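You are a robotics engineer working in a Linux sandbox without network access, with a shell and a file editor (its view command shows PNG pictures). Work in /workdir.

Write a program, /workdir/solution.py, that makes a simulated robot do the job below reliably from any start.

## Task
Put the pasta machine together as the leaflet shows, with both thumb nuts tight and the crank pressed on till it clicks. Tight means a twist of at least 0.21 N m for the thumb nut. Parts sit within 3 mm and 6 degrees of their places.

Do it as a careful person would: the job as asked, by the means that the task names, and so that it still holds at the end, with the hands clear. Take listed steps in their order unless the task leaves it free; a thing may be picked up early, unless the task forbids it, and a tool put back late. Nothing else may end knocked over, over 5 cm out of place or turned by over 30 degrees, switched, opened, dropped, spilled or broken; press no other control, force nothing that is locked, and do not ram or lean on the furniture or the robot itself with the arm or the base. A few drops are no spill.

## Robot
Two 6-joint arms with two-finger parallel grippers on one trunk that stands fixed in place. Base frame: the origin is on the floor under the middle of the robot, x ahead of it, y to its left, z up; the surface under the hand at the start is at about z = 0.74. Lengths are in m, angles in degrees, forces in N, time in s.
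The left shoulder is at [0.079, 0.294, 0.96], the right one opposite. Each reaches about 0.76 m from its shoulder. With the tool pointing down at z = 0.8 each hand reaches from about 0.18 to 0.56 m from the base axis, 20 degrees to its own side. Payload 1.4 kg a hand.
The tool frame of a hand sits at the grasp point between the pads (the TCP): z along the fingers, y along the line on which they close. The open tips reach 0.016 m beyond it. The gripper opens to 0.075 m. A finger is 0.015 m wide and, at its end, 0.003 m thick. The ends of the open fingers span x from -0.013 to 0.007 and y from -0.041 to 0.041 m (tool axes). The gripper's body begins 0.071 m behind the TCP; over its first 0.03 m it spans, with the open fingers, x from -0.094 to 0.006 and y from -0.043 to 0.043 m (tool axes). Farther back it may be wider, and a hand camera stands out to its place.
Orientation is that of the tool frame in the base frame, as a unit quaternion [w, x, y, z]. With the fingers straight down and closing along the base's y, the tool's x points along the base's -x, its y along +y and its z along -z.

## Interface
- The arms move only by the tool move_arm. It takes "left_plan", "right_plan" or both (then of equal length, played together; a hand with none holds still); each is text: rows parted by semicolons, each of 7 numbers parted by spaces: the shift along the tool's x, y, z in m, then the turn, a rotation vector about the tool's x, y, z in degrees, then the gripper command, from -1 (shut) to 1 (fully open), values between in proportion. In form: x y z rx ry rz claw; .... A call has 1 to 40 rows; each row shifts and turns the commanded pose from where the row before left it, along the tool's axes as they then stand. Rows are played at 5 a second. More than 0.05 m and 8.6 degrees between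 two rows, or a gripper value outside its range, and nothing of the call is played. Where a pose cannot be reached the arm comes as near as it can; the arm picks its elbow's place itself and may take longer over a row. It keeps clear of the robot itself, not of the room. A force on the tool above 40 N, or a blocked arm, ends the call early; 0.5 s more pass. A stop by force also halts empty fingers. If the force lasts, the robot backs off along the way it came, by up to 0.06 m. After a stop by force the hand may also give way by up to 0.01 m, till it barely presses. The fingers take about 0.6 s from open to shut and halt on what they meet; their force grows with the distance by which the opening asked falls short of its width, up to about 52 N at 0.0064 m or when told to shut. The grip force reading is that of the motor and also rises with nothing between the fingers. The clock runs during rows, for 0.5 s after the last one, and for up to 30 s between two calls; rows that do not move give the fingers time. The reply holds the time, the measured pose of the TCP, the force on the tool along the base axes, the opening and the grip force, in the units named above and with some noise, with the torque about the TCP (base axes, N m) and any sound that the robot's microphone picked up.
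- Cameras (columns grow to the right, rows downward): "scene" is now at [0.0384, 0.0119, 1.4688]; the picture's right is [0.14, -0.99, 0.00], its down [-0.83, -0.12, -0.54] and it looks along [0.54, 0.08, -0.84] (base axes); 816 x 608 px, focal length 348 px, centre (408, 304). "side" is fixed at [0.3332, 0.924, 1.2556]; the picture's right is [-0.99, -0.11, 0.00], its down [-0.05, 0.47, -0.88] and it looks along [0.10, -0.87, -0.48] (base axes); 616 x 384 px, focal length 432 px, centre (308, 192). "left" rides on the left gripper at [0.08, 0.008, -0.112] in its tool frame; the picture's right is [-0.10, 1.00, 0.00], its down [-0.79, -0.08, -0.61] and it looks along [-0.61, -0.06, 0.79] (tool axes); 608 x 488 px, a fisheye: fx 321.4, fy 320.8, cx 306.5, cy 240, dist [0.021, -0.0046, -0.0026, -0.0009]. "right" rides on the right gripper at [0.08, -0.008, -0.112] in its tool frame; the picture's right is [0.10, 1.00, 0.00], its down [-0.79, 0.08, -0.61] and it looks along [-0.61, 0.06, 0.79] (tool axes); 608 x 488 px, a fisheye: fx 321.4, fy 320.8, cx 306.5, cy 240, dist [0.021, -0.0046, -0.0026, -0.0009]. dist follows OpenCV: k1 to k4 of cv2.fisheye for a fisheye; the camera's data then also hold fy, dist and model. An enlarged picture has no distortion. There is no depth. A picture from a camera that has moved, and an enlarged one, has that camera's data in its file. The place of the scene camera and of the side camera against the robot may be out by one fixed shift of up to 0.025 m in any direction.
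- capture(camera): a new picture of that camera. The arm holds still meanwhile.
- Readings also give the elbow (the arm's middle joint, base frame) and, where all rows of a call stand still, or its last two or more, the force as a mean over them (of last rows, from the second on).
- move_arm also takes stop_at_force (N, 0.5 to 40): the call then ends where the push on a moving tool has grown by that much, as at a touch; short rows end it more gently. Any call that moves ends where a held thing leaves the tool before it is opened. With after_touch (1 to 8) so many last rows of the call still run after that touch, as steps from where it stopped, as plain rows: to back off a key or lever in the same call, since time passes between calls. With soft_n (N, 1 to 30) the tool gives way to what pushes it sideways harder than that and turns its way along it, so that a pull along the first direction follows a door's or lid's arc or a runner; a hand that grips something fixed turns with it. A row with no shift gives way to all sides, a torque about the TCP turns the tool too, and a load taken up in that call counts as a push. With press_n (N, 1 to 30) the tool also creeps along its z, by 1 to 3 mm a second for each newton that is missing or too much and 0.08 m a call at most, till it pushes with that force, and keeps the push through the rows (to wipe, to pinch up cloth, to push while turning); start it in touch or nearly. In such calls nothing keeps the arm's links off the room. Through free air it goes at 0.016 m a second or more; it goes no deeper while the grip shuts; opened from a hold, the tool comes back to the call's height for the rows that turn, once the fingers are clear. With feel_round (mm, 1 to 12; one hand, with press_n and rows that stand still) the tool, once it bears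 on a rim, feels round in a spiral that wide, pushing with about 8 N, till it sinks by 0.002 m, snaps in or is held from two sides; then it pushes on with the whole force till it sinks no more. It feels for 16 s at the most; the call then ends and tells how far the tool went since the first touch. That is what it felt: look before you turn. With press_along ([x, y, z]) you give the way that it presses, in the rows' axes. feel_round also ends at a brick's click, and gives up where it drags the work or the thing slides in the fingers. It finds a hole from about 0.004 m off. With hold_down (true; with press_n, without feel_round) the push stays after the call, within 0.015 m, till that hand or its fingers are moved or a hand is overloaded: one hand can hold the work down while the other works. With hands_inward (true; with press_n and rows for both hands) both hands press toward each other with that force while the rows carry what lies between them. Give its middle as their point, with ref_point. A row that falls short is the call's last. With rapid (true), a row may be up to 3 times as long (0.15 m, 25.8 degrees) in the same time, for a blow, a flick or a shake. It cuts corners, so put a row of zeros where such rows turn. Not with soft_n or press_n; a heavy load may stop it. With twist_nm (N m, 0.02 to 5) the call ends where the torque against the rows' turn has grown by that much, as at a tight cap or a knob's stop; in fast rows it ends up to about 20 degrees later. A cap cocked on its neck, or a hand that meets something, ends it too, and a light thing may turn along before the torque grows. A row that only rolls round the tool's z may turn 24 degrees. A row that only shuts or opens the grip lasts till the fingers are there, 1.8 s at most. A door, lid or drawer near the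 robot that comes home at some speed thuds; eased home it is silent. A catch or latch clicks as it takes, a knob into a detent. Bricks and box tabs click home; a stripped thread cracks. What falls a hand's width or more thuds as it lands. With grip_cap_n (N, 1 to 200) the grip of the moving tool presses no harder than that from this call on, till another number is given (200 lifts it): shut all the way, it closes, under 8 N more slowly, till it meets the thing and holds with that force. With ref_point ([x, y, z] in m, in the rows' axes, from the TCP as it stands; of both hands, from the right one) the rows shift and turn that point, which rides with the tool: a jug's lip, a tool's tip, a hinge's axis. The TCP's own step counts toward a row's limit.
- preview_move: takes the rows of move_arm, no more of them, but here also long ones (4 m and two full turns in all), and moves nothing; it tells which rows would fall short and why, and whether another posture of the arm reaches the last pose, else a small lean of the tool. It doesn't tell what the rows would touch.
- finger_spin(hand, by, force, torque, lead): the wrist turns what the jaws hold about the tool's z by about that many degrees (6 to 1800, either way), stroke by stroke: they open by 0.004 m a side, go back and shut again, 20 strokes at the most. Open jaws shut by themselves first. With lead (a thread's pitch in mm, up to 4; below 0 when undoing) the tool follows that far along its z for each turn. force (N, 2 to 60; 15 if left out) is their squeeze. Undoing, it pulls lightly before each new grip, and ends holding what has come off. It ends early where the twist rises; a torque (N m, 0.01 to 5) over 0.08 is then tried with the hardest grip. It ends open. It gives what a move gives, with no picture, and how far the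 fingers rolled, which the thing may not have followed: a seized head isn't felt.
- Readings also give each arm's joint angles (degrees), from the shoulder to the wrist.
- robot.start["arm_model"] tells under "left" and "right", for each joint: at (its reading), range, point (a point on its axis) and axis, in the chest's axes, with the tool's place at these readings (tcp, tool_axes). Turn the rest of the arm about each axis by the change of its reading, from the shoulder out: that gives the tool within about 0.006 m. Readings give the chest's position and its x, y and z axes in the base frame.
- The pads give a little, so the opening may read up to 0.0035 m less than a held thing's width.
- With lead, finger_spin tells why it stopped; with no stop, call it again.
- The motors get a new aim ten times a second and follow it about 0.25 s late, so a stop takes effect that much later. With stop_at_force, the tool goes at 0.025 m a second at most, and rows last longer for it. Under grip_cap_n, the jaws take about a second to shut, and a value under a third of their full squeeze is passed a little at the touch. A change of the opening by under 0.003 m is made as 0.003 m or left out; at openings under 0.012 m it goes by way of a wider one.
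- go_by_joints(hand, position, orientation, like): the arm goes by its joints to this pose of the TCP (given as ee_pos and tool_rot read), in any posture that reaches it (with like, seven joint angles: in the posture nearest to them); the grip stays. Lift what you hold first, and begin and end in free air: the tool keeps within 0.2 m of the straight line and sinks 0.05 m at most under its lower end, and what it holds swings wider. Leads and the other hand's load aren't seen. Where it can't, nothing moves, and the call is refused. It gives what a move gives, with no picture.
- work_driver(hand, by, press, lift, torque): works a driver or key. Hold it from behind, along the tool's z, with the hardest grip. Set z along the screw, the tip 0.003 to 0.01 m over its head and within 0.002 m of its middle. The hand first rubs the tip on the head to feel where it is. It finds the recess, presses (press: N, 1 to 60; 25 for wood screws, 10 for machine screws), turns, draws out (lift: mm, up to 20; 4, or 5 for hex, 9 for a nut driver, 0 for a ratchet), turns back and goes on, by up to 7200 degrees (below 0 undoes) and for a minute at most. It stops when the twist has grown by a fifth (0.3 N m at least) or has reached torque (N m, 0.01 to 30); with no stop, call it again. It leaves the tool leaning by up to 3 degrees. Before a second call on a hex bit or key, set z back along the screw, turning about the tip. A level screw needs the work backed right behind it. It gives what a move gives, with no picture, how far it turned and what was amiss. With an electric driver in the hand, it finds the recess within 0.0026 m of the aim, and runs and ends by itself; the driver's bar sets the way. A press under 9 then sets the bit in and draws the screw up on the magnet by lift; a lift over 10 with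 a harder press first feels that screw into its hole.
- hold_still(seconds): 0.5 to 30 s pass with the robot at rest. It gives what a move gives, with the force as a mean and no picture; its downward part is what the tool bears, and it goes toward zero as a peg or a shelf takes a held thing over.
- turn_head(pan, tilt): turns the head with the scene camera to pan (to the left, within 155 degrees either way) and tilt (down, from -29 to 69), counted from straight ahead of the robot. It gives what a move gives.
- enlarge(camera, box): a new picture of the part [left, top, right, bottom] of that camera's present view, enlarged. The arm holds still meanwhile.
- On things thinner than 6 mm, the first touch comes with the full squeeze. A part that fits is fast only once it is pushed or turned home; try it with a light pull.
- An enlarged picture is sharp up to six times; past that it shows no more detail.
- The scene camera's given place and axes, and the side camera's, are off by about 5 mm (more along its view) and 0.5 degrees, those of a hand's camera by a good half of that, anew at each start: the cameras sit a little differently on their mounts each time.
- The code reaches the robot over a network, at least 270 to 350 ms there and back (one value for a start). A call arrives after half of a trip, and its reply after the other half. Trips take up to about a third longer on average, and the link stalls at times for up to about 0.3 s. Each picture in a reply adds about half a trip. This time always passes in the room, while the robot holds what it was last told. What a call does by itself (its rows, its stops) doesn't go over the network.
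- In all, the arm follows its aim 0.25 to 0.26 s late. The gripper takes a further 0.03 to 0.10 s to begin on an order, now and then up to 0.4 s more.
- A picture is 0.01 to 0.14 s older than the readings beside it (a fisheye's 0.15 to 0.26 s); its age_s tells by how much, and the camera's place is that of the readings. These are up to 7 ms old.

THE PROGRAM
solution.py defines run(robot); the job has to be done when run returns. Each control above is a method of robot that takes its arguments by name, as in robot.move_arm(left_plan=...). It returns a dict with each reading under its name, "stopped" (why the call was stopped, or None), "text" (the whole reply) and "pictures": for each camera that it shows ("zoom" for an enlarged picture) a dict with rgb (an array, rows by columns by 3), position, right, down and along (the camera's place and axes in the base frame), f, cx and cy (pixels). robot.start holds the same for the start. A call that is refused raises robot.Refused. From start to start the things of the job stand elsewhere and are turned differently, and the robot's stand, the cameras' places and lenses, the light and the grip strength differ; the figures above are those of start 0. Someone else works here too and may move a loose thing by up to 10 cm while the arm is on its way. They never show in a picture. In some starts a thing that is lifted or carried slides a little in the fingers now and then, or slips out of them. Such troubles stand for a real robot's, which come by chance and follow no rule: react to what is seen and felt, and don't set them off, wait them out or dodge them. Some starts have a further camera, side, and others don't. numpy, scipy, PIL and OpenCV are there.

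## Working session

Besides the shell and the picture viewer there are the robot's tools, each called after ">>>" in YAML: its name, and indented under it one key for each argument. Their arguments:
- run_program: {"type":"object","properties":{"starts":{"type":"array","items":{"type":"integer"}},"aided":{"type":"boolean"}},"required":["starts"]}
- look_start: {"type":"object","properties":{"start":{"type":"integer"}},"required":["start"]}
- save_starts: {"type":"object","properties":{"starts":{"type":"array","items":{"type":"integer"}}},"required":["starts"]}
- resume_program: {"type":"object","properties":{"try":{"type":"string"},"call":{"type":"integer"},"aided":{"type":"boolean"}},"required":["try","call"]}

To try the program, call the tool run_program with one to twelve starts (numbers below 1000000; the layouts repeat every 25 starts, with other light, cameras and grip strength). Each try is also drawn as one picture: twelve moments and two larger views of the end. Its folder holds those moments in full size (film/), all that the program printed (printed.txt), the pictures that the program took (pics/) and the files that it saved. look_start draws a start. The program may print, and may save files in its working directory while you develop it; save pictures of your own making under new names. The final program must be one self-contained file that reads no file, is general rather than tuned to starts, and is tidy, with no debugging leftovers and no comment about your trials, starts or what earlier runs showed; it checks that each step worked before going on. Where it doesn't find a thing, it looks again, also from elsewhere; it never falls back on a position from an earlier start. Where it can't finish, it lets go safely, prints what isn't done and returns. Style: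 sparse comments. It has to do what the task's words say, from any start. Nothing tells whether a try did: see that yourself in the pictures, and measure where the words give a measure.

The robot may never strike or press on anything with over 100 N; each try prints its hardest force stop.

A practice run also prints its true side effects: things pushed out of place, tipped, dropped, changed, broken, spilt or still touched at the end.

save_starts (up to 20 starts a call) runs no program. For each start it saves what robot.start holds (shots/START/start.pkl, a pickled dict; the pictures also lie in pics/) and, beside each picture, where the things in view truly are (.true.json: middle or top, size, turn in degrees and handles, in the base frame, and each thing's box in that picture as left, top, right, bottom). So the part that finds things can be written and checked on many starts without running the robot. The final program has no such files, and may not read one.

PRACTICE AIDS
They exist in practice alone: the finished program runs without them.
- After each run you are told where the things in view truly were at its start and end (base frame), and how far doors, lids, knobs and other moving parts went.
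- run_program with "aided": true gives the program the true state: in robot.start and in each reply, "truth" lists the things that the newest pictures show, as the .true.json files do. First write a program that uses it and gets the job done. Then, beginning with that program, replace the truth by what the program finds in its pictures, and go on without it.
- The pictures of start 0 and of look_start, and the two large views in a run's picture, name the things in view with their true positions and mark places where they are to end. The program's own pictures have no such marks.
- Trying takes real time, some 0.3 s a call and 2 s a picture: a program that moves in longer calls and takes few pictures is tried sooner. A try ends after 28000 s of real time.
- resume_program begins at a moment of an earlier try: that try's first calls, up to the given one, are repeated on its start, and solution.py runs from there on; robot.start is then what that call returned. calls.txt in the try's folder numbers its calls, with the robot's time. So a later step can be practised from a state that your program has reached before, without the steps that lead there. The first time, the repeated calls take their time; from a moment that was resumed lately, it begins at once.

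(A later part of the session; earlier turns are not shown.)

```bash
cd /workdir; cat src/65_plan.py src/50_scene.py
```

```text
# ---------------------------------------------------------------- choosing grips

RELAY, STAND_OFF, LIFT, RAKING = 8.0, 0.06, 0.035, 6.0
TILTS = (15, 0, 30, -15, 45, -30)


def lean_of(tools):
    return np.degrees(np.arccos(np.clip(-tools[..., 2, 2], -1, 1)))


def reach_costs(arm, tools, away):
    """The cost of tool poses for an arm, which also has to back off from them along the tool and by away."""
    margins, moved = arm.solve(tools)[1], tools.copy()
    moved[..., :3, 3] += away
    for others in (moved, tools @ shift(-0.7 * STAND_OFF * Z)):
        ok = margins > 2
        margins[ok] = np.minimum(margins[ok], arm.solve(others[ok])[1])
    return np.where(margins > 2, 4 * (1 - ramp(margins, 2, 16)) ** 2, np.inf)


def room_costs(room, least):
    return np.where(room > least, 2.5 * (1 - ramp(room, least, least + 5 * MM)) ** 2, np.inf)


class Options:
    """Ways to hold a part at one pose: tool poses, each with its grip's number and a cost."""

    def __init__(self, kind, M, turns, askew=False):
        self.grips, variants, extras = GRIPS[kind.name], [], []
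        square = M @ turns[:, None] @ self.grips.tools @ shift(0.01 * Z)
        for tilt, yaw in itertools.product((0, -10, 10), (0, -12, 12, -24, 24)) if askew else [(0, 0)]:
            tools = square @ turn(X, tilt)
            tools[..., :3, :3] = turn(Z, yaw)[:3, :3] @ tools[..., :3, :3]
            variants.append(tools @ shift(-0.01 * Z))
            extras.append((tilt / 7) ** 2 + (yaw / 10) ** 2)
        tools = np.array(variants)
        variant, turned, index = np.indices(tools.shape[:3])
        costs = self.grips.costs[index] + (lean_of(tools) / 40) ** 2 + np.array(extras)[variant]
        keep = lean_of(tools) < 63
        self.tools, self.index, self.costs, self.parts = tools[keep], index[keep], costs[keep], (M @ turns)[turned[keep]]

    @property
    def widths(self):
        return self.grips.widths[self.index]

    def add(self, costs):
        self.costs = self.costs + costs
        return self.only(np.isfinite(self.costs))

    def only(self, keep):
        self.tools, self.index, self.costs, self.parts = (a[keep] for a in (self.tools, self.index, self.costs, self.parts))
        return self

    def over(self, floor, shape):
        """Raises the fingers clear of a floor, and keeps the ways in which both still bite on the part."""
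        points = extremes(self.tools, self.widths + TAKE_GAP)
        heights = points[..., 2] - floor(points)
        rise = np.maximum(2.5 * MM - heights[:, :8].min(1), 0)
        self.tools[:, 2, 3] += rise
        pads = np.array([(0, side, z * MM, 1) for side in SIDES for z in (13.5, 10, 6)])[None].repeat(len(rise), 0)
        pads[..., 1] *= self.widths[:, None] / 2 - 3 * MM
        pads = pads @ (np.linalg.inv(self.parts) @ self.tools).transpose(0, 2, 1)
        bite = shape.distance(pads[..., :3].reshape(-1, 3)).reshape(-1, 2, 3).min(2).max(1) < 0.3 * MM
        costs = (rise / (2.5 * MM)) ** 2 + room_costs(heights[:, 8:].min(1), 4 * MM)
        return self.add(np.where(bite & (rise < 6 * MM), costs, np.inf))

    def moved(self, M):
        other = copy.copy(self)
        other.tools, other.parts = M @ self.tools, M @ self.parts
        return other

    def rate(self, arms, away, extra=0):
        self.rated = np.array([self.costs + reach_costs(arm, self.tools, away) for arm in arms]) + extra
        self.holds = np.full((len(arms), len(self.grips.costs)), np.inf)
        for hold, rated in zip(self.holds, self.rated):
            np.minimum.at(hold, self.index, rated)
        return self

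    def best(self, hold):
        return int(np.argmin(np.where(self.index == hold[1], self.rated[hold[0]], np.inf)))


def table_options(scene, arms, kind, M, without, askew=False):
    """Ways to take a part that lies at M, or to lay it there."""
    under = scene.gap_under(kind, M)
    options = Options(kind, M, kind.turns, askew).over(lambda points: scene.floor(points) + under, kind.shape)
    options.only(np.any([arm.solve(options.tools)[1] > 2 for arm in arms], 0))
    points = scene.points(apply(M, kind.shape.middle), without)
    for away, back, extra, least in ((0, 0, 0, 1.5), (0, STAND_OFF, 1, 4), (0, 0.6 * STAND_OFF, 0, 3), (LIFT, 0, 0, 1.5)):
        tools, wide = shift(away * Z) @ options.tools @ shift(-back * Z), np.minimum(options.widths + TAKE_GAP + extra, FULL_GAP)
        options.add(room_costs(clearance(tools, options.widths, wide, points), least * MM) / (1 + 2 * bool(away or back)))
    return options.add(scene.shunned(options.tools)).rate(arms, LIFT * Z)


def takings(scene, arms, part):
    return table_options(scene, arms, part.kind, part.pose, part, not part.kind.round)


def points_round(bodies, place):
    """Points on bodies that are given in the frame's axes."""
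    return gather([(shape, shift(TABLE_Z * Z) @ M) for shape, M in bodies], place + TABLE_Z * Z, 0.075, 0.27) - TABLE_Z * Z


def seat_options(seat, bodies):
    """Ways to hold a part in its seat among the bodies that are there already, all in the frame's axes."""
    options = Options(seat.kind, seat.pose, seat.turns).over(lambda points: 0, seat.kind.shape)
    options.only(np.abs(options.tools[:, 2, 1]) < 0.55)
    if seat.kind.name == "nut":
        options.add((lean_of(options.tools) / 20) ** 2)
    points = points_round(bodies, seat.pose[:3, 3])
    for away, back in ((0, 0), (seat.entry + 0.014, 0), (0.5 * seat.entry, 0), (0, 0.02), (0, 0.04)):
        tools = shift(away * seat.way) @ options.tools @ shift(-back * Z)
        room = clearance(tools, options.widths, options.widths + FREE_GAP * (not away), points)
        options.add(room_costs(room, 0.5 * MM) / (1 + 5 * bool(away or back)))
    return options


def lowered(arm, tools, cranks, tilt, share, points):
    """Tool poses once the crank has gone a share of its way to hanging, with its handle slipping in the fingers so that
    the hand turns by that share of tilt only; and which of them are free."""
    rolls, handle = np.degrees(np.arctan2(cranks[..., 2, 1], cranks[..., 2, 2])), shift(0, 0, -THROW * MM)
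    grips = handle @ spin(0, (rolls - np.sign(rolls) * tilt) * share) @ inv(handle) @ np.linalg.inv(cranks) @ tools
    tools, skin = cranks @ spin(0, -rolls * share) @ grips, SHAPES["crank"].skin(2 * MM)
    free = (arm.solve(tools)[1] > 2) & (extremes(tools, 0.04)[..., 2].min(1) > MAT_Z + 2 * MM)
    free[free] = clearance(grips[free], 0.021, 0.04, skin[skin[:, 0] < 26 * MM]) > MM
    free[free] = clearance(tools[free], 0.021, 0.04, points) > 5 * MM
    return tools, free


class Pokes:
    """Tool poses, in the frame's axes, at which the finger tips push on a point (mm), or on either side of it."""

    def __init__(self, points, force, bodies, opening=0, steepest=45, lowest=0.02):
        self.force, self.opening, way, self.tools = force, opening, unit(force), np.zeros((0, 4, 4))
        leans, rolls = (range(15, 91, 15), (0, 180)) if opening else (range(0, steepest + 1, 15), range(0, 360, 30))
        turns = np.array([swing(Z, way) @ turn(Z, side) @ turn(Y, lean) @ turn(Z, roll) for lean in leans
                          for side in range(0, 360, 30 if lean else 360) for roll in rolls])
        turns = turns[lean_of(turns) < (63 if opening else 180)]
        tips = TIP + np.clip(4 * way @ turns[:, :3, :3], -1, 1) * (6.5 * MM, 3 * MM, 0)
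        for point in np.array(points) * MM:
            tools = shift(point) @ turns @ np.array([shift(-tip) for tip in tips])
            around = points_round(bodies, point)
            room = clearance(shift(-8 * MM * way) @ tools, opening, opening, around)
            free = (room > 5 * MM) & (extremes(tools, opening)[..., 2].min(1) > lowest)
            self.tools = np.vstack([self.tools, tools[free]])

    def costs(self, arm, frames, fixtures, step=1):
        """The cost of each tool pose at each pose of the frame; the soft joints must not give too far."""
        tools = frames[:, None] @ self.tools[::step]
        costs = reach_costs(arm, tools, np.zeros(3))
        reached = np.isfinite(costs)
        q = arm.solve(tools[reached])[0]
        give = arm.deflection(q, (frames[:, :3, :3] @ self.force)[np.nonzero(reached)[0]], TIP)
        travel = np.linalg.norm((arm.forward(q + give) - arm.forward(q))[:, :3, 3], axis=1)
        strain = np.maximum(np.abs(give).max(1, initial=0) / 14, travel / 0.095)
        costs[reached] += 3 * strain ** 3 + 9 * (arm.margin(q + give) < 1) + 40 * (1 - ramp(arm.room(q, fixtures), 0, 0.04)) ** 2
        return costs + bool(self.opening) * (lean_of(tools) / 40) ** 2


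class Depots:
    """Places to lay a part down on its way, to change the grip or the hand."""

    def __init__(self, scene, arms, part, avoid=()):
        kind, poses, holds, room = part.kind, [], [], scene.bare_room(part, avoid)
        grid = grid_over(scene.region, 0.012)
        grid = grid[room(grid) > 0.016]
        for R in kind.attitudes(15):
            M = lying(kind, R, np.zeros(2), lambda points: -kind.lift)
            options = Options(kind, M, kind.turns).add(unsteady(kind, R))
            rooms = np.minimum(room(grid[:, None] + apply(M, kind.shape.skin(10 * MM))[:, :2]).min(1), 0.03)
            for _ in range(16 if len(options.costs) else 0):
                if rooms.max(initial=0) < 6 * MM:
                    break
                xy = grid[rooms.argmax()]
                place = shift(*xy, scene.floor(xy))
                poses.append(place @ M)
                holds.append(options.moved(place).over(scene.floor, kind.shape).rate(arms, LIFT * Z).holds + 0.01 / rooms.max())
                rooms[np.linalg.norm(grid - xy, axis=1) < 0.065] = 0
        self.scene, self.arms, self.part, self.checked = scene, arms, part, {}
        for other, M in scene.cradles:
            for N in (M, M @ turn(Z, 180)) if other.shape.girth == kind.shape.girth and not overlaps(
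                    kind.shape, M, scene.bodies(part)) else ():
                self.checked[len(poses)] = table_options(scene, arms, kind, N, part)
                holds.append(self.checked[len(poses)].holds)
                poses.append(N)
        self.poses, self.holds = poses, np.reshape(holds, (len(poses), len(arms), len(GRIPS[kind.name].costs)))

    def check(self, i):
        """Rates a place anew, with regard to the things round it."""
        options = self.checked[i] = table_options(self.scene, self.arms, self.part.kind, self.poses[i], self.part)
        self.holds[i] = np.maximum(self.holds[i], options.holds + unsteady(self.part.kind, self.poses[i]))

    def spread(self, holds):
        """The costs of holds after each further lay-down."""
        stages = [holds]
        for _ in range(3 if self.poses else 0):
            stages.append(((stages[-1] + self.holds).min((1, 2))[:, None, None] + self.holds).min(0) + RELAY)
        return np.array(stages)


def unsteady(kind, R):
    """What a way to lie costs because the part may roll off or topple."""
    if kind.round and angle(R[:3, :3] @ kind.axis, Z) % 179 > 1:
        return 12
    return 1.5 * (kind.name == "block" and R[2, 2] > 0.9)


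Leg = namedtuple("Leg", "cost hold depot")


def first_leg(scene, arms, part, start, goal):
    """The cheapest way from the holds at the start to those at the goal: its first hold, and where that ends."""
    direct = start + goal
    if direct.min() < RELAY + 3 or not np.isfinite(start.min() + goal.min()):
        return Leg(direct.min(), np.unravel_index(direct.argmin(), direct.shape), None)
    depots = Depots(scene, arms, part)
    while True:
        stages = depots.spread(goal)
        totals = stages + start
        count, *hold = np.unravel_index(totals.argmin(), totals.shape)
        chain, held = [], tuple(hold)
        for stage in stages[:count][::-1] if np.isfinite(totals.min()) else ():
            onward = depots.holds + stage
            chain.append(int(np.argmin(onward.min((1, 2)) + depots.holds[:, held[0], held[1]])))
            held = np.unravel_index(onward[chain[-1]].argmin(), stage.shape)
        unchecked = set(chain) - set(depots.checked)
        if not unchecked:
            return Leg(totals.min(), tuple(hold), depots.checked[chain[0]] if chain else None)
        for i in unchecked:
            depots.check(i)


def leg_aside(scene, arms, part, start, goal, avoid):
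    """The cheapest way to lay a part down away from some places, if possible so that it can go on to its goal."""
    depots = Depots(scene, arms, part, avoid)
    while depots.poses:
        onward = np.minimum((depots.holds + depots.spread(goal).min(0)).min((1, 2)), 40)
        totals = depots.holds + start + onward[:, None, None]
        i, *hold = np.unravel_index(totals.argmin(), totals.shape)
        if i in depots.checked or not np.isfinite(totals.min()):
            return Leg(totals.min(), tuple(hold), depots.checked.get(i))
        depots.check(i)
    return Leg(np.inf, None, None)


def level_tops(part):
    """Points well inside the level faces that a part turns upward."""
    shape, eye = part.kind.shape, part.middle + 9 * Z
    xy = grid_over(apply(part.pose, shape.corners), shape.size / 14)
    rays = unit(np.c_[xy, np.full(len(xy), part.middle[2])] + 3.5 * MM * np.array([0 * X, X, -X, Y, -Y])[:, None] - eye)
    depths = np.minimum([trace([part.body], eye, group)[0] for group in rays], 20)
    level = (np.ptp(depths, axis=0) < 2 * MM) & (depths[0] < 20)
    return eye + rays[0, level] * depths[0, level, None]


def best_rake(scene, arms, part):
    """The cheapest way to drag a part to where it can be taken: the arm, its tool pose and the stroke."""
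    tops, best, table = level_tops(part), (np.inf, None), shift(TABLE_Z * Z)
    tops = tops[::len(tops) // 16 + 1]
    bodies = [(shape, inv(table) @ M) for shape, M in scene.bodies()]
    tools = table @ Pokes((tops - TABLE_Z * Z) / MM, -RAKING * Z, bodies, 0, 60, 0.012).tools
    costs = np.array([reach_costs(arm, tools, 0.02 * Z) + scene.shunned(tools) for arm in arms]) + (lean_of(tools) / 40) ** 2
    reached = np.isfinite(costs).any(0)
    tools, costs = tools[reached], costs[:, reached]
    skin, points = apply(part.pose, part.kind.shape.skin()), scene.points(part.middle, part, near=0.15)
    levers = (tools @ np.r_[TIP, 1])[:, :3] - part.middle
    for way in spin(2, np.arange(0, 360, 22.5))[:, :3, 0] if len(tools) else ():
        room = part.kind.shape.distance(apply(inv(part.pose), points)).min(initial=1)
        for step in range(1, 9):
            stroke = 0.01 * step * way
            M = shift(stroke) @ part.pose
            if (part.kind.shape.distance(apply(inv(M), points)).min(initial=1) < min(room - 0.5 * MM, 3 * MM)
                    or (skin[:, 2] - scene.floor(skin + stroke)).min() < min((skin[:, 2] - scene.floor(skin)).min(), 0) - 3 * MM
                    or not within(scene.outline((0.04, 0.15), 0.15), part.middle + stroke)):
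                break
            taking = table_options(scene, arms, part.kind, M, part, True).holds.min() if step in (1, 2, 3, 5, 8) else np.inf
            if taking + step / 3 < best[0]:
                ends = shift(stroke) @ tools
                totals = costs + [reach_costs(arm, ends, 0.02 * Z) for arm in arms] + taking + step / 3
                totals += room_costs(clearance(ends, 0, 0, points), 4 * MM) + 40 * np.linalg.norm(np.cross(levers, way)[:, 2:], axis=1)
                side, i = np.unravel_index(totals.argmin(), totals.shape)
                best = min(best, (totals.min(), (arms[side], part, tools[i], stroke)), key=lambda entry: entry[0])
    return best[1]
# ---------------------------------------------------------------- what is where

PARTS = {"guard": 1, "grooved roller": 2, "feed table": 1, "keeper": 2, "drive roller": 1, "smooth roller": 1,
         "block": 4, "gear": 4, "crank": 1, "nut": 2}
FRAME, STAND = SHAPES["frame"], (SHAPES["stand"], np.eye(4))


class Part:
    """A part at a pose, checked if a hand's camera gave it; once it is fitted, seat is its pose in the frame."""

    def __init__(self, kind, M, merit=1.0):
        self.kind, self.pose, self.merit, self.checked, self.seat = kind, M, merit, False, None

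    @property
    def body(self):
        return self.kind.shape, self.pose

    @property
    def middle(self):
        return apply(self.pose, self.kind.shape.middle)


def circle(centre, radius):
    return centre[:2] + radius * spin(2, np.arange(0, 360, 15))[:, :2, 0]


def within(ring, points):
    """Whether points lie in a convex polygon that runs anticlockwise."""
    inward = (np.roll(ring, -1, 0) - ring) @ [[0, 1], [-1, 0]]
    return np.all(points[..., :2] @ inward.T > (ring * inward).sum(1), axis=-1)


def levelled(M):
    return pose(turn(Z, heading(M[:3, 0])), (*M[:2, 3], TABLE_Z))


def in_sight(bodies, eye, points):
    return trace(bodies, eye, unit(points - eye))[0] > np.linalg.norm(points - eye, axis=1)


def grid_over(points, step):
    """The points of a level grid over the extent of some others."""
    return np.stack(np.meshgrid(*map(np.arange, points.min(0)[:2], points.max(0)[:2], [step] * 2)), -1).reshape(-1, 2)


def stitch(link, points, zoom=4):
    """One sharp picture from the head of all that lies between some points, made of enlarged tiles."""
    picture = link.picture("scene")
    size, pixels = np.array(picture["rgb"].shape[1::-1]), View(picture).pixels(points)
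    low, high = np.maximum(pixels.min(0), 0).astype(int), np.minimum(pixels.max(0), size).astype(int)
    image = cv2.resize(picture["rgb"][low[1]:high[1], low[0]:high[0]], None, fx=zoom, fy=zoom)
    whole = {"rgb": image, "f": zoom * picture["f"], "cx": zoom * (picture["cx"] - low[0]),
             "cy": zoom * (picture["cy"] - low[1]), **{k: picture[k] for k in ("position", "right", "down", "along")}}
    base, cuts = image.copy(), [np.linspace(a, b, int(np.ceil((b - a) * 3.6 / n)) + 1) for a, b, n in zip(low, high, size)]
    for (left, right), (top, bottom) in itertools.product(*(zip(c, c[1:]) for c in cuts)):
        tile = link.picture("scene", np.clip([left - 1, top - 1, right + 1, bottom + 1], 0, np.tile(size, 2)))
        k = whole["f"] / tile["f"]
        A = np.c_[k * np.eye(2), [whole[c] - 0.5 - k * (tile[c] - 0.5) for c in ("cx", "cy")]]
        under = cv2.warpAffine(base, A, tile["rgb"].shape[1::-1], flags=cv2.WARP_INVERSE_MAP, borderMode=cv2.BORDER_REPLICATE)
        gain = np.median(((under[::4, ::4] + 1.0) / (tile["rgb"][::4, ::4] + 1.0)).reshape(-1, 3), 0)
        cv2.warpAffine(np.uint8(np.clip(tile["rgb"] * gain, 0, 255)), A, image.shape[1::-1], image,
                       cv2.INTER_LINEAR, cv2.BORDER_TRANSPARENT)
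    return whole


class Scene:
    def __init__(self):
        self.frame, self.eye, self.white, self.bench, self.region = [None] * 5
        self.mats, self.fixtures, self.parts, self.phantoms, self.failures = [], [STAND], [], [], []
        self.cloth, self.bare, self.cradles = np.zeros((0, 3)), None, []

    def floor(self, xy, inset=0.0):
        xy = np.asarray(xy)[..., :2]
        on = [np.all(np.abs((xy - M[:2, 3]) @ M[:2, :2]) < SHAPES["mat"].hi[:2] - inset, axis=-1) for M in self.mats]
        return np.where(np.any(on, axis=0), MAT_Z, TABLE_Z)

    def gap_under(self, kind, M):
        """How far a part seems to lie above what it rests on, if the arm's own error can account for that."""
        skin = apply(M, kind.shape.skin())
        height = (skin[:, 2] - self.floor(skin, 4 * MM)).min()
        height -= kind.lift * (height > kind.lift / 2)
        return height * (-8 * MM < height < 5 * MM)

    def set_frame(self, F):
        self.frame = levelled(F)
        for part in self.fitted():
            part.pose = self.frame @ part.seat

    def fitted(self):
        return [part for part in self.parts if part.seat is not None]

    def machine(self, F, without=None):
        """The frame with the parts that sit squarely in it as one shape, and the other fitted parts as bodies."""
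        parts = [part for part in self.fitted() if part is not without]
        square = [part for part in parts if part.kind.name not in ("gear", "nut", "crank")]
        solids = [Moved(solid, part.seat[:3, 3]) for part in square for solid in part.kind.shape.solids]
        return Shape(FRAME.solids + solids), [(part.kind.shape, F @ part.seat) for part in parts if part not in square]

    def loose(self, kind=None):
        return [part for part in self.parts if part.seat is None and kind in (None, part.kind)]

    def bodies(self, *without):
        frame = [] if self.frame is None else [(FRAME, self.frame)]
        return [*frame, *self.fixtures, *(part.body for part in self.parts if part not in without)]

    def points(self, centre, *without, near=0.075, far=0.32):
        """Points on everything round a place: dense near it, sparse farther off."""
        return gather(self.bodies(*without), centre, near, far, self.cloth)

    def shunned(self, tools):
        """The cost of tool poses for being like ones that have failed."""
        costs = np.zeros(len(tools))
        for T in self.failures:
            apart = np.linalg.norm((tools - T)[:, :3] * [1, 1, 1, 25], axis=(1, 2))
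            costs += 6 * (1 - ramp(apart, 0.2, 0.9))
        return costs

    def find_bench(self, picture):
        """Finds the frame, the leaflet and the mats in a picture from the head."""
        view = View(picture)
        centre = view.on_plane(view.centre, MAT_Z)[0, :2]
        view.white = self.white = mat_colour(view, centre, [STAND])
        frames = search(view, KINDS["frame"], 1, circle(centre, 0.6), lambda xy: TABLE_Z, [STAND], 2)
        if not frames or frames[0][0] < 0.25:
            return False
        self.frame, self.fixtures = levelled(frames[0][1]), [STAND]
        leaflets = search(view, KINDS["leaflet"], 1, circle(2 * centre, 0.7), lambda xy: TABLE_Z, self.bodies(), 2)
        self.fixtures += [(SHAPES["leaflet"], M) for merit, M in leaflets[:1] if merit > 0.4]
        mats = find_mats(view, self.frame[:2, 3], self.bodies())
        self.mats = sorted((M for _, M in mats), key=lambda M: heading(M[:3, 3]))
        self.bench = turn(Z, heading(self.mats[1][:3, 3] - self.mats[0][:3, 3]) - 90)
        self.region = self.outline((0.06, 0.15), 0.15)
        return min(score for score, _ in mats) > 0.55

    def outline(self, before, beyond):
        """The rectangle round both mats, widened on its near and right sides and on the other two."""
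        corners = np.vstack([apply(inv(self.bench) @ M, SHAPES["mat"].corners) for M in self.mats])[:, :2]
        (x0, y0), (x1, y1) = corners.min(0) - before, corners.max(0) + beyond
        return np.array([(x0, y0), (x1, y0), (x1, y1), (x0, y1)]) @ self.bench[:2, :2].T

    def level(self, view):
        """Sets the head camera right by the frame, which stands flat on the table."""
        found = refine(view, FRAME, self.frame, (15, 15, 15, 1, 1, 2), self.fixtures, 0.02, 4 * MM).pose
        self.frame = levelled(found)
        self.eye = self.frame @ inv(found) @ view.pose
        right = view.placed(self.eye)

        def carried(shape, M, blur):
            M = pose(M, right.on_plane(view.pixels(M[:3, 3]), TABLE_Z)[0])
            return fit(right, shape, M, (4, 4, 0.3, 0.2, 0.2, 1), [STAND, (FRAME, self.frame)], blur).pose

        self.mats = [levelled(carried(SHAPES["mat"], M, 3 * MM)) for M in self.mats]
        self.fixtures[1:] = [(shape, carried(shape, M, 5 * MM)) for shape, M in self.fixtures[1:]]

    def read(self, view, arms):
        """Finds the frame and the loose parts anew in a sharp picture from the head."""
        if self.eye is None:
            self.level(view)
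        view, before, self.parts = view.placed(self.eye), self.loose(), self.fitted()
        self.sight_frame(view)
        for name, count in PARTS.items():
            self.parts += [p for p in before if p.kind.name == name and p.checked and self.unmoved(view, p, arms)]
            count -= sum(part.kind.name == name for part in self.parts)
            if count > 0:
                self.collect(view, KINDS[name], count, arms, [p.pose for p in before if p.kind.name == name])
        self.map_table(view, arms)
        self.cradles = self.cradles or [(part.kind, part.pose) for part in self.parts if part.kind.lift]
        show_survey(self, view)  #dev

    def unmoved(self, view, part, others):
        """Whether a picture shows a part where it was, or cannot show that place."""
        known = [*self.bodies(), *others]
        shown = in_sight(known, view.pose[:3, 3], apply(part.pose, part.kind.shape.skin()))
        return shown.mean() < 0.6 or seen_again(view, *part.body, known)[1] is part.pose

    def sight_frame(self, view):
        machine, others = self.machine(self.frame)
        found = refine(view, machine, self.frame, (20, 20, 0.5, 0.2, 0.2, 8), self.fixtures + others, 0.03, 4 * MM)
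        if found.support < 0.35:
            frames = search(view, KINDS["frame"], 1, self.region, lambda xy: TABLE_Z, self.fixtures, 1)
            found = found._replace(pose=frames[0][1]) if frames and frames[0][0] > 0.2 else found
        self.set_frame(found.pose)

    def collect(self, view, kind, count, others, hints):
        """Adds the best finds of a kind; the more often they have proved false, the clearer they must be."""
        found = search(view, kind, count, self.region, self.floor, [*self.bodies(), *others], 8, hints, partial(self.trust, kind))
        least = min(0.17 + 0.04 * sum(kind is other for other, _ in self.phantoms), 0.29)
        self.parts += [Part(kind, M, merit) for merit, M in found[:count] if merit > least]

    def off_mats(self, points):
        return np.min([SHAPES["mat"].distance(apply(inv(M), points)) for M in self.mats], 0)

    def trust(self, kind, M):
        """A find counts for less far from the mats, and where a hand has looked for it in vain."""
        middle = apply(M, kind.shape.middle)
        vain = sum(kind is other and norm(middle - place) < 0.015 for other, place in self.phantoms)
        return (1 - 0.25 * ramp(self.off_mats([middle])[0], 0.03, 0.15)) * 0.5 ** vain

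    def map_table(self, view, arms):
        """Notes where the cloth lies, and where the table is bare and level."""
        grain, small = 2 * MM, view.halved(2)
        points, colours, seen = plan_view(small, self.region.mean(0), 0.7, grain, self.bodies() + arms)
        inside = [within(ring, points) for ring in (self.outline((0, 0.35), 0.3), self.outline((-0.005, 0.04), 0.04))]
        logs = np.log(colours / view.white + 0.1)
        blue = (seen & inside[0] & (logs[..., 2] - logs[..., 0] > 0.4))[::4, ::4]
        self.cloth = np.vstack([points[::4, ::4][blue] + height * Z for height in (0.005, 0.025)])
        busy = np.abs(cv2.GaussianBlur(logs, (0, 0), 0.8) - cv2.GaussianBlur(logs, (0, 0), 4)).max(2) > 0.13
        step = cv2.morphologyEx(np.float32(self.floor(points)), cv2.MORPH_GRADIENT, np.ones((3, 3))) > MM
        self.bare = (seen & inside[1] & ~busy & ~step, points[0, 0, :2], grain)

    def bare_room(self, without, avoid):
        """A function that tells how far points lie inside the bare stretches of the table."""
        bare, origin, grain = self.bare

        def cells(xy):
            return tuple(np.clip((xy[..., :2] - origin) / grain + 0.5, 0, len(bare) - 1).astype(int).T[::-1])

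        bare = np.uint8(bare)
        bare[cells(gather([body for body in self.bodies(without) if body is not STAND], self.frame[:3, 3], 0, 1))] = 0
        margin = apply(self.frame, Box((-150, 150), (-115, 115), (0, 1), RED).skin(3 * MM))
        bare[cells(margin)] = 0
        for place in avoid:
            cv2.circle(bare, [int(v) for v in cells(place)[::-1]], int(0.12 / grain), 0, -1)
        room = cv2.distanceTransform(bare, cv2.DIST_L2, 5) * grain
        return lambda xy: room[cells(xy)].T


def gather(bodies, centre, near, far, extra=np.zeros((0, 3))):
    found = [extra[np.linalg.norm(extra - centre, axis=1) < far]]
    for shape, M in bodies:
        distance = shape.bound.distance(apply(inv(M), [centre]))[0]
        for spacing, low, high in ((3 * MM, 0, near), (10 * MM, near, far)):
            if distance < high:
                points = apply(M, shape.skin(spacing * (1 + (shape.size > 0.4))))
                distances = np.linalg.norm(points - centre, axis=1)
                found.append(points[(distances >= low) & (distances < high) & (points[:, 2] > TABLE_Z + MM)])
    return np.vstack(found)
```

```bash
cd /workdir; cat src/75_hands.py src/90_job.py
```

```text
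# ---------------------------------------------------------------- taking, laying down, and sliding the frame

Load = namedtuple("Load", "part pose width grip origin")


def padded(shape, M, margin):
    return apply(M, shape.corners + margin * np.sign(shape.corners - shape.middle))


def in_view(view, shape, M, near, others):
    """How much of a shape's outline, as the bodies near it leave it, is not hidden by the others too."""
    return len(outline(view, shape, M, near + others).points) / max(len(outline(view, shape, M, near).points), 1)


def spiral(number, normal=Z):
    """Points of an even spiral in the plane through y across a normal."""
    return np.sqrt(number) * (np.cross(normal, Y) * np.cos(2.4 * number) + Y * np.sin(2.4 * number))


class Handler(Mover):
    def neighbours(self, part, radius=0.16):
        return [(shape, M) for shape, M in self.scene.bodies(part)
                if shape.bound.distance(apply(inv(M), [part.middle]))[0] < radius]

    def spot(self, arm, part):
        """Looks at a loose part from the hand, corrects its pose, and tells whether it was there."""
        kind, shape, scene = part.kind, part.kind.shape, self.scene
        view, hand = arm.look(padded(shape, part.pose, 0.012))
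        others = [hand, *self.neighbours(part)]
        self.balance(arm, view, [part.body, *others])
        found = refine(view, shape, part.pose, (12, 12, 2, 6, 6, 8), others, 0.018, enough=0.55)
        merit, M = merit_of(view, shape, found, others), found.pose
        pixel = view.pixels(apply(M, shape.middle))[0]
        for enough, tilt, slanted, margin in ((0.7, 8, False, 0.07), (0.5, 15, True, 0.12)):
            if merit < enough:
                rival, N = identify(view, kind, pixel, scene.floor, others, tilt, slanted)
                merit, M = (rival, N) if rival > merit + margin else (merit, M)
        show("spot", view, [(shape, M)], others, kind.name, merit, found.support, (apply(M, shape.middle) - part.middle) / MM, gap(kind.nearest(M, part.pose), part.pose)[1])  #dev
        there = merit > kind.least and not (merit < 0.45 and mistaken(view, kind, merit, M, scene.floor, others))
        part.checked = there and merit > kind.least + 0.12
        if there:
            ray = apply(M, shape.middle) - view.pose[:3, 3]
            part.pose, part.merit = shift(ray * scene.gap_under(kind, M) / -4 / ray[2]) @ kind.nearest(M, part.pose), merit
        if not part.checked:
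            scene.phantoms.append((kind, part.middle))
        return there

    def examine(self, part):
        """Takes a close look at a loose part from where it is best seen."""
        points = apply(part.pose, part.kind.shape.corners) * (1, 1, 0) + (0, 0, part.middle[2])
        arm, _ = self.vantage(points + 3 * MM * unit(points - part.middle), np.ones(len(points)))
        if arm and not self.spot(arm, part):
            raise Trouble(f"the {part.kind.name} is not where it was seen")
        part.checked = True

    def hunt(self, kind):
        """Looks for a part with the hands' cameras, first where the head's view is blocked."""
        scene, doubtful = self.scene, []
        cells = grid_over(scene.region, 0.025)
        cells = np.c_[cells, scene.floor(cells) + 0.01][within(scene.region, cells)]
        cells = cells[in_sight(scene.bodies(), np.r_[scene.region.mean(0), 9], cells)]
        needs = (1.06 - in_sight(scene.bodies(), scene.eye[:3, 3], cells)) * np.exp(-18 * scene.off_mats(cells))
        near = np.linalg.norm(cells[:, None] - cells, axis=2) < 0.13
        for _ in range(30):
            patch = np.flatnonzero(near[np.argmax(near @ needs)])
            arm, seen = self.vantage(cells[patch], needs[patch])
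            needs[patch] *= np.where(seen, 0.01, 0.3)
            if arm is None:
                continue
            view, hand = arm.look(cells[patch])
            self.balance(arm, view, [hand, *scene.bodies()])
            found = search(view, kind, 1, circle(cells[patch].mean(0), 0.15), scene.floor, [hand, *scene.bodies()])
            found = [Part(kind, M, merit) for merit, M in found[:2] if merit > 0.7 * kind.least]
            show("hunt", view, [part.body for part in found], [hand], kind.name, cells[patch].mean(0), [part.merit for part in found])  #dev
            for part in found:
                doubtful += [part] * self.spot(arm, part)
                if part.checked:
                    return scene.parts.append(part)
        if not doubtful:
            raise Trouble(f"no {kind.name} was found")
        scene.parts.append(max(doubtful, key=lambda part: part.merit * scene.trust(kind, part.pose)))

    def rake(self, arm, part, T, stroke):
        """Drags a part along the table with the shut finger tips on its top."""
        self.scene.failures.append(T)
        arm.set_opening(0)
        self.travel(arm, self.backed(arm, T, 0.04 * Z, 0), 3 * MM)
        arm.go(shift(0.01 * Z) @ T, 1.5 * MM)
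        arm.touch(T, -Z, 3 * MM)
        start = arm.pose
        arm.bear(arm.q, -RAKING * Z)
        path = arm.straight(shift(stroke) @ start, 5 * MM, start)
        stopped = arm.follow(path, [[(RAKING * (0.4 * unit(stroke) - Z), TIP)]] * len(path))
        note("raked", stopped, (start - T)[:3, 3] / MM, stroke / MM, (arm.pose - start)[:3, 3] / MM, arm.value("ft_force"))  #dev
        part.pose = shift((arm.pose - start)[:3, 3] * (1, 1, 0)) @ part.pose
        self.ease(arm, Z)
        self.examine(part)

    def ease(self, arm, away):
        arm.follow(np.linspace(arm.command - arm.sag, arm.q, 5)[1:])
        self.withdraw(arm, 0.035 * away)

    def take(self, arm, part, grip, T):
        """Looks at a part, takes it by the grip of this number near the tool pose T, and lifts it."""
        width = GRIPS[part.kind.name].widths[grip]
        arm.claw = 1.0
        self.travel(arm, self.backed(arm, T, -STAND_OFF * T[:3, 2], width + TAKE_GAP), 4 * MM)
        if not self.spot(arm, part):
            raise Trouble(f"the {part.kind.name} is not where it was seen")
        options = takings(self.scene, [arm], part)
        apart = np.linalg.norm((options.tools - T)[:, :3, :3], axis=(1, 2))
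        costs = np.where((options.index == grip) & (apart < 0.6), options.rated[0] + 4 * apart, np.inf)
        if not np.isfinite(costs.min(initial=np.inf)) or gap(options.tools[costs.argmin()], T)[0] > 0.02:
            raise Trouble(f"the {part.kind.name} lies otherwise than planned for")
        T, like = options.tools[costs.argmin()], options.parts[costs.argmin()]
        openings = np.minimum(width + TAKE_GAP + np.arange(0, 15, 2) * MM, FULL_GAP)
        tools, skin = np.array([T] * len(openings)), apply(part.pose, part.kind.shape.skin(2 * MM))
        rooms = [clearance(tools, openings, openings, points) for points in (skin, self.scene.points(part.middle, part))]
        arm.set_opening(openings[np.argmax(np.minimum(np.min(rooms, 0), 6 * MM))])
        arm.go(T @ shift(-0.022 * Z), 1.5 * MM)
        self.grasp(arm, part, T, width)
        part.pose, tool = like, arm.pose
        held = self.squared(inv(tool) @ like, inv(GRIPS[part.kind.name].tools[grip]))
        arm.load = Load(part, held, arm.opening, grip, like)
        self.withdraw(arm, LIFT * Z, 4 * MM)
        note("lifted", arm.opening / MM, arm.sag, arm.value("ft_force"))  #dev
        self.study_load(arm, first=True)
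        M, skin = tool @ arm.load.pose, part.kind.shape.skin()
        arm.load = arm.load._replace(origin=shift(Z * (apply(like, skin)[:, 2].min() - apply(M, skin)[:, 2].min())) @ M)

    def grasp(self, arm, part, T, width):
        arm.go(T, 1.2 * MM, 0.008)
        note("at grip", untwist(inv(T) @ arm.pose)[:3] / MM, arm.sag)  #dev
        arm.grip(0)
        note("gripped", arm.opening / MM, width / MM, untwist(inv(T) @ arm.pose)[:3] / MM)  #dev
        if not -5 * MM < arm.opening - width < 2.5 * MM:
            part.checked = False
            self.let_go(arm, width + TAKE_GAP)
            raise Trouble(f"the {part.kind.name} was not gripped")

    @staticmethod
    def squared(held, planned):
        """A part's pose in the hand, once the fingers have turned and centred it."""
        M = swing(held[:3, :3] @ planned[1, :3], Y) @ held
        return shift(-apply(M, inv(planned)[:3, 3])[1] * Y) @ M

    def check_load(self, arm):
        part = arm.load.part
        if arm.opening < arm.load.width - 3.5 * MM:
            arm.load = None
            self.scene.parts.remove(part)
            raise Trouble(f"the {part.kind.name} has slipped out of the hand")
        part.pose = arm.pose @ arm.load.pose

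    def study_load(self, arm, view=None, bodies=(), first=False):
        """Measures how the part sits in the hand; its distance counts for less where it is partly hidden."""
        self.check_load(arm)
        part, held = arm.load[:2]
        shape, hand = part.kind.shape, [(hand_shape(arm.opening), UPRIGHT)]
        view = view or arm.look(padded(shape, arm.pose @ held, 5 * MM))[0]
        view, others = view.placed(inv(arm.pose) @ view.pose), [(other, inv(arm.pose) @ M) for other, M in bodies]
        found = fit(view, shape, held, np.repeat([0.4, 0.7], 3), hand + others, 0.4 * MM)
        if first or found.support < 0.6:
            moved = refine(view, shape, held, (3, 1, 3, 2, 6, 2), hand + others, 6 * MM, MM, enough=0.55)
            found = moved if first or moved.support * moved.length > 1.3 * found.support * found.length + 3 else found
        M, middle, share = part.kind.nearest(found.pose, held), apply(held, shape.middle), in_view(view, shape, held, hand, others)
        change, ray = apply(M, shape.middle) - middle, unit(middle - view.pose[:3, 3])
        trust = 1 if first else share ** 2 if norm(np.cross(change, ray)) > 1.5 * MM else share ** 4 / 2
        show("held", view, [(shape, found.pose)], hand + others, part.kind.name, found.support, change / MM, np.degrees(logm(M @ inv(held))), share, trust)  #dev
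        if found.support > 0.25:
            arm.load = arm.load._replace(pose=shift((min(trust, 1) - 1) * (change @ ray) * ray) @ M)
        self.check_load(arm)

    def let_go(self, arm, opening, back=0.045):
        """Opens the hand and draws it back."""
        if arm.load:
            arm.load.part.pose = arm.pose @ arm.load.pose
        arm.load = None
        arm.grip(opening)
        self.withdraw(arm, -back * arm.pose[:3, 2])

    def lay(self, arm, M):
        """Lays the held part down at the pose M, or a little beside it if it comes to rest too high there."""
        part = arm.load.part
        self.travel(arm, self.backed(arm, M @ inv(arm.load.pose), LIFT * Z, arm.opening))
        self.study_load(arm)
        for misses in range(8):
            N = shift(1.6 * MM * spiral(misses)) @ M
            T = N @ inv(arm.load.pose)
            arm.go(shift(8 * MM * Z) @ T, 1.5 * MM, 0.012)
            arm.touch(T, -Z, 4 * MM)
            self.check_load(arm)
            note("laid", misses, (arm.pose - T)[:3, 3] / MM)  #dev
            if (arm.pose - T)[2, 3] < (3 if part.kind.round else 5) * MM:
                self.let_go(arm, arm.load.width + TAKE_GAP, STAND_OFF)
                part.pose = N
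                return
        self.withdraw(arm, LIFT * Z)
        raise Trouble(f"the {part.kind.name} does not come to rest")

    def put_back(self, arm):
        """Lays the held part down where it was taken from; if that fails, chooses a bare spot for the next try."""
        self.check_load(arm)
        part, _, _, grip, origin = arm.load
        try:
            self.lay(arm, origin)
        except Trouble:
            holds = np.full((len(self.arms), len(GRIPS[part.kind.name].costs)), np.inf)
            holds[self.arms.index(arm), grip] = 0
            leg = leg_aside(self.scene, self.arms, part, holds, holds, [origin[:3, 3]]) if arm.load else None
            if leg and np.isfinite(leg.cost):
                arm.load = arm.load._replace(origin=leg.depot.parts[leg.depot.best(leg.hold)])
            raise

    def set_down(self, arm):
        """Lowers the held part until it rests on something, and lets go."""
        T = arm.pose
        while T[2, 3] > TABLE_Z and (arm.pose - T)[2, 3] < 5 * MM and arm.solve(shift(-0.01 * Z) @ T)[1] > 1:
            T = shift(-0.01 * Z) @ T
            arm.follow(arm.joints([T]))
        self.let_go(arm, arm.load.width + TAKE_GAP)

    def check_frame(self, arm, reach=0.02):
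        """Corrects the frame's pose by a picture from the hand."""
        view, hand = arm.look(padded(FRAME, self.scene.frame, 0))
        found = self.sight(arm, view, hand, reach)
        show("frame", view, [(FRAME, found.pose)], [hand], found.support, gap(found.pose, self.scene.frame))  #dev
        if found.support < 0.3:
            raise Trouble("the frame is not where it was")
        self.scene.set_frame(found.pose)

    def pull(self, arm, hold, poses):
        """Grips a side plate and slides the frame through some poses."""
        scene = self.scene
        arm.claw = 1.0
        T = scene.frame @ hold
        self.travel(arm, self.backed(arm, T, 0.085 * Z, 0.034))
        self.check_frame(arm)
        T = scene.frame @ hold
        arm.set_opening(0.034)
        arm.go(shift(0.04 * Z) @ T, 3 * MM)
        arm.go(T, 2 * MM)
        arm.grip(0)
        try:
            if not 7 * MM < arm.opening < 15 * MM:
                raise Trouble("the frame was not gripped")
            self.drag(arm, poses, np.array([-np.sign(hold[0, 3]) * FRAME.hi[0], 0, 0]))
        finally:
            arm.follow([arm.q] * 2)
            arm.grip(0.034)
            self.withdraw(arm, 0.07 * Z)
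        self.locate_frame()

    def drag(self, arm, poses, heel):
        """Takes most of the weight off the gripped side, so that the frame slides on its far edge, the heel."""
        scene, held = self.scene, inv(arm.pose) @ self.scene.frame
        poses = [blend(poses[max(i - 1, 0)], poses[i + 1], 0.5) for i in range(1, len(poses) - 1)] + [poses[-1]]
        lift, pull, done, still = 11.0, 5.0, 0, 0
        for _ in range(2 * len(poses) + 6):
            chunk, before = np.array(poses[done:done + 3]), scene.frame
            moves = np.diff([apply(M, heel) for M in (before, *chunk)], axis=0)
            forces = [[(lift * Z, np.zeros(3)), (pull * move / max(norm(move), 0.01), apply(held, heel))] for move in moves]
            stopped = arm.follow(arm.joints(chunk @ inv(held)), forces)
            yaw = turn(Z, heading(arm.pose[:3, 1]) - heading(inv(held)[:3, 1]))
            scene.set_frame(shift(arm.pose[:3, 3]) @ yaw @ shift(-inv(held)[:3, 3]))
            rise = arm.pose[2, 3] - TABLE_Z - inv(held)[2, 3]
            lag = (apply(chunk[-1], heel) - apply(scene.frame, heel)) @ unit(moves[-1])
            distance, degrees = gap(scene.frame, chunk[-1])
            note("pulled", done, len(poses), distance / MM, degrees, rise / MM, lag / MM, lift, pull, arm.opening / MM, arm.value("ft_force"), stopped)  #dev
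            still = still + 1 if norm(apply(before, heel) - apply(scene.frame, heel)) < MM else 0
            if stopped or distance > 0.07 or still > 4:
                break
            lift = np.clip(lift + np.clip((3 * MM - rise) * 300, -2, 1), 5, 14)
            pull = np.clip(pull + 100 * lag, 2, 9)
            if done + 3 >= len(poses) and distance < 0.012 and degrees < 5:
                return
            done = min(done + (3 if distance < 0.025 and degrees < 15 else 2 if distance < 0.04 else 0), len(poses) - 1)
        if gap(scene.frame, poses[-1])[0] > 0.02:
            raise Trouble("the frame sticks")
# ---------------------------------------------------------------- the job

class Job(Fitter):
    def __init__(self, robot):
        super().__init__(robot)
        self.steps, self.surveyed, self.placed = rated_steps(), False, False
        self.gears = [seat for seat in itertools.chain(*self.steps) if seat.kind.name == "gear"]

    def open_seats(self):
        return [[seat for seat in step if not seat.fast] for step in self.steps if not all(seat.fast for seat in step)]

    def empty_seats(self):
        return [seat for step in self.steps for seat in step if seat.part is None]

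    def place_frame(self):
        """Slides the frame to where the hands can best reach the seats that are still empty."""
        for _ in range(6):
            slides = Slides(self.scene, self.arms)
            leg = next(slides.legs(slides.best(self.empty_seats())), None)
            if leg is None:
                break
            self.pull(*leg)
            mark(self, "pulled")  #dev
        self.placed = True

    def goal(self, seat, part):
        """The ways to hold a part before its seat, with regard to what stands round the frame."""
        scene = self.scene
        options, away = seat.options.moved(scene.frame), scene.frame[:3, :3] @ seat.run_up
        around = [*scene.fixtures, *(other.body for other in scene.loose() if other is not part)]
        points = gather(around, apply(scene.frame, seat.pose[:3, 3]), 0, 0.27, scene.cloth)
        room = np.minimum(*(clearance(shift(k * away) @ options.tools, options.widths, options.widths, points) for k in (0, 1)))
        options.costs = options.costs + room_costs(room, 8 * MM) + scene.shunned(options.tools)
        if seat.kind.name != "crank":
            return options.rate(self.arms, away)
        points = scene.points(apply(scene.frame, seat.pose[:3, 3]), part)
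        free = [[lowered(arm, options.tools, options.parts, tilt, 1, points)[1] for tilt in TILTS] for arm in self.arms]
        return options.rate(self.arms, away, 5 * ~np.any(free, 1))

    def carry(self, part, start, leg, seat=None, goal=None):
        arm, tool = self.arms[leg.hold[0]], start.tools[start.best(leg.hold)]
        try:
            self.take(arm, part, leg.hold[1], tool)
            mark(self, "taken")  #dev
            onward = leg.depot or goal
            option = onward.best(leg.hold)
            tool = onward.tools[option]
            self.lay(arm, onward.parts[option]) if leg.depot else self.mount(arm, seat, option)
        except Trouble:
            self.scene.failures.append(tool)
            raise
        mark(self, "laid" if leg.depot else seat.label)  #dev

    def advance(self, seats):
        """Takes the part that has the least choice of these seats, and fits it or lays it down on its way there."""
        scene, plans = self.scene, []
        for part in scene.loose():
            goals = [(seat, self.goal(seat, part)) for seat in seats if seat.kind is part.kind]
            if goals:
                start = takings(scene, self.arms, part)
                costs = np.array([(start.holds + goal.holds).min() for _, goal in goals])
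                plans.append(((min(np.sum(costs < RELAY + 3), 3), costs.min()), part, start, goals))
        plans.sort(key=lambda plan: plan[0])
        for _, part, start, goals in plans:
            leg = first_leg(scene, self.arms, part, start.holds, np.min([goal.holds for _, goal in goals], 0))
            if np.isfinite(leg.cost):
                seat, goal = min(goals, key=lambda entry: entry[1].holds[leg.hold])
                note("plan", seat.label, part.middle, leg.cost, leg.hold, leg.depot is not None)  #dev
                return self.carry(part, start, leg, seat, goal)
        for _, part, _, _ in plans:
            if not part.checked:
                return self.examine(part)
        for _, part, start, _ in plans:
            if not np.isfinite(start.holds.min()) and self.free(part):
                return
        unseen = [seat.kind for seat in seats if not scene.loose(seat.kind)]
        if unseen:
            return self.hunt(unseen[0])
        self.placed = False
        for _, part, _, _ in plans:
            part.checked = part.merit > part.kind.least + 0.12
        raise Trouble(f"no way to fit the {seats[0].label}")

    def free(self, part):
        """Lays another part aside that keeps the hands from this one, or else drags this one within their reach."""
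        scene = self.scene
        for other in sorted(scene.loose(), key=lambda other: norm(other.middle - part.middle))[1:5]:
            without = copy.copy(scene)
            without.parts = [p for p in scene.parts if p is not other]
            if np.isfinite(takings(without, self.arms, part).holds.min()):
                start = takings(scene, self.arms, other)
                goal = np.min([self.goal(seat, other).holds for seat in self.empty_seats() if seat.kind is other.kind], 0)
                leg = leg_aside(scene, self.arms, other, start.holds, goal, [part.middle])
                note("aside", other.kind.name, leg.cost, leg.hold)  #dev
                if np.isfinite(leg.cost):
                    self.carry(other, start, leg)
                    return True
        raking = best_rake(scene, self.arms, part)
        if raking:
            self.rake(*raking)
        return bool(raking)

    def proceed(self):
        """Does the next thing that the state of the job asks for."""
        seats = self.open_seats()[0]
        slack = [seat for seat in seats if seat.part]
        for arm in self.arms:
            if arm.load:
                return self.put_back(arm)
        if not self.surveyed:
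            self.survey()
            self.surveyed = True
        for arm in self.arms:
            if not arm.calibrated:
                self.calibrate(arm)
                mark(self, "calibrated")  #dev
        if not self.placed:
            self.place_frame()
        elif self.gears and any(seat.kind.name == "guard" for seat in seats):
            self.nudge(self.gears.pop())
        elif not slack:
            self.advance(seats)
        elif slack[0].kind.name == "nut":
            self.tighten(slack[0])
            mark(self, "tightened")  #dev
        else:
            self.press(slack[0])

    def assemble(self):
        setbacks, left = 0, None
        while self.open_seats() and setbacks < 12:
            try:
                self.proceed()
            except Exception as trouble:
                print(f"Setback: {trouble}.")
                note("SETBACK", trouble if isinstance(trouble, Trouble) else __import__("traceback").format_exc())  #dev
                setbacks, self.surveyed = setbacks + 1, False
            if left != sum(map(len, self.open_seats())):
                setbacks, left = 0, sum(map(len, self.open_seats()))

    def retire(self):
        """Lays down what is held and takes the hands away."""
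        for arm in self.arms:
            for action in (self.put_back, self.put_back, self.set_down, self.park):
                try:
                    if arm.load or action == self.park:
                        action(arm)
                except Exception as trouble:
                    print(f"Setback: {trouble}.")


def run(robot):
    job = Job(robot)
    job.assemble()
    job.retire()
    undone = [seat.label for seat in itertools.chain(*job.open_seats())]
    print("Not done: " + ", ".join(undone) + "." if undone else "The pasta machine is assembled.")
```

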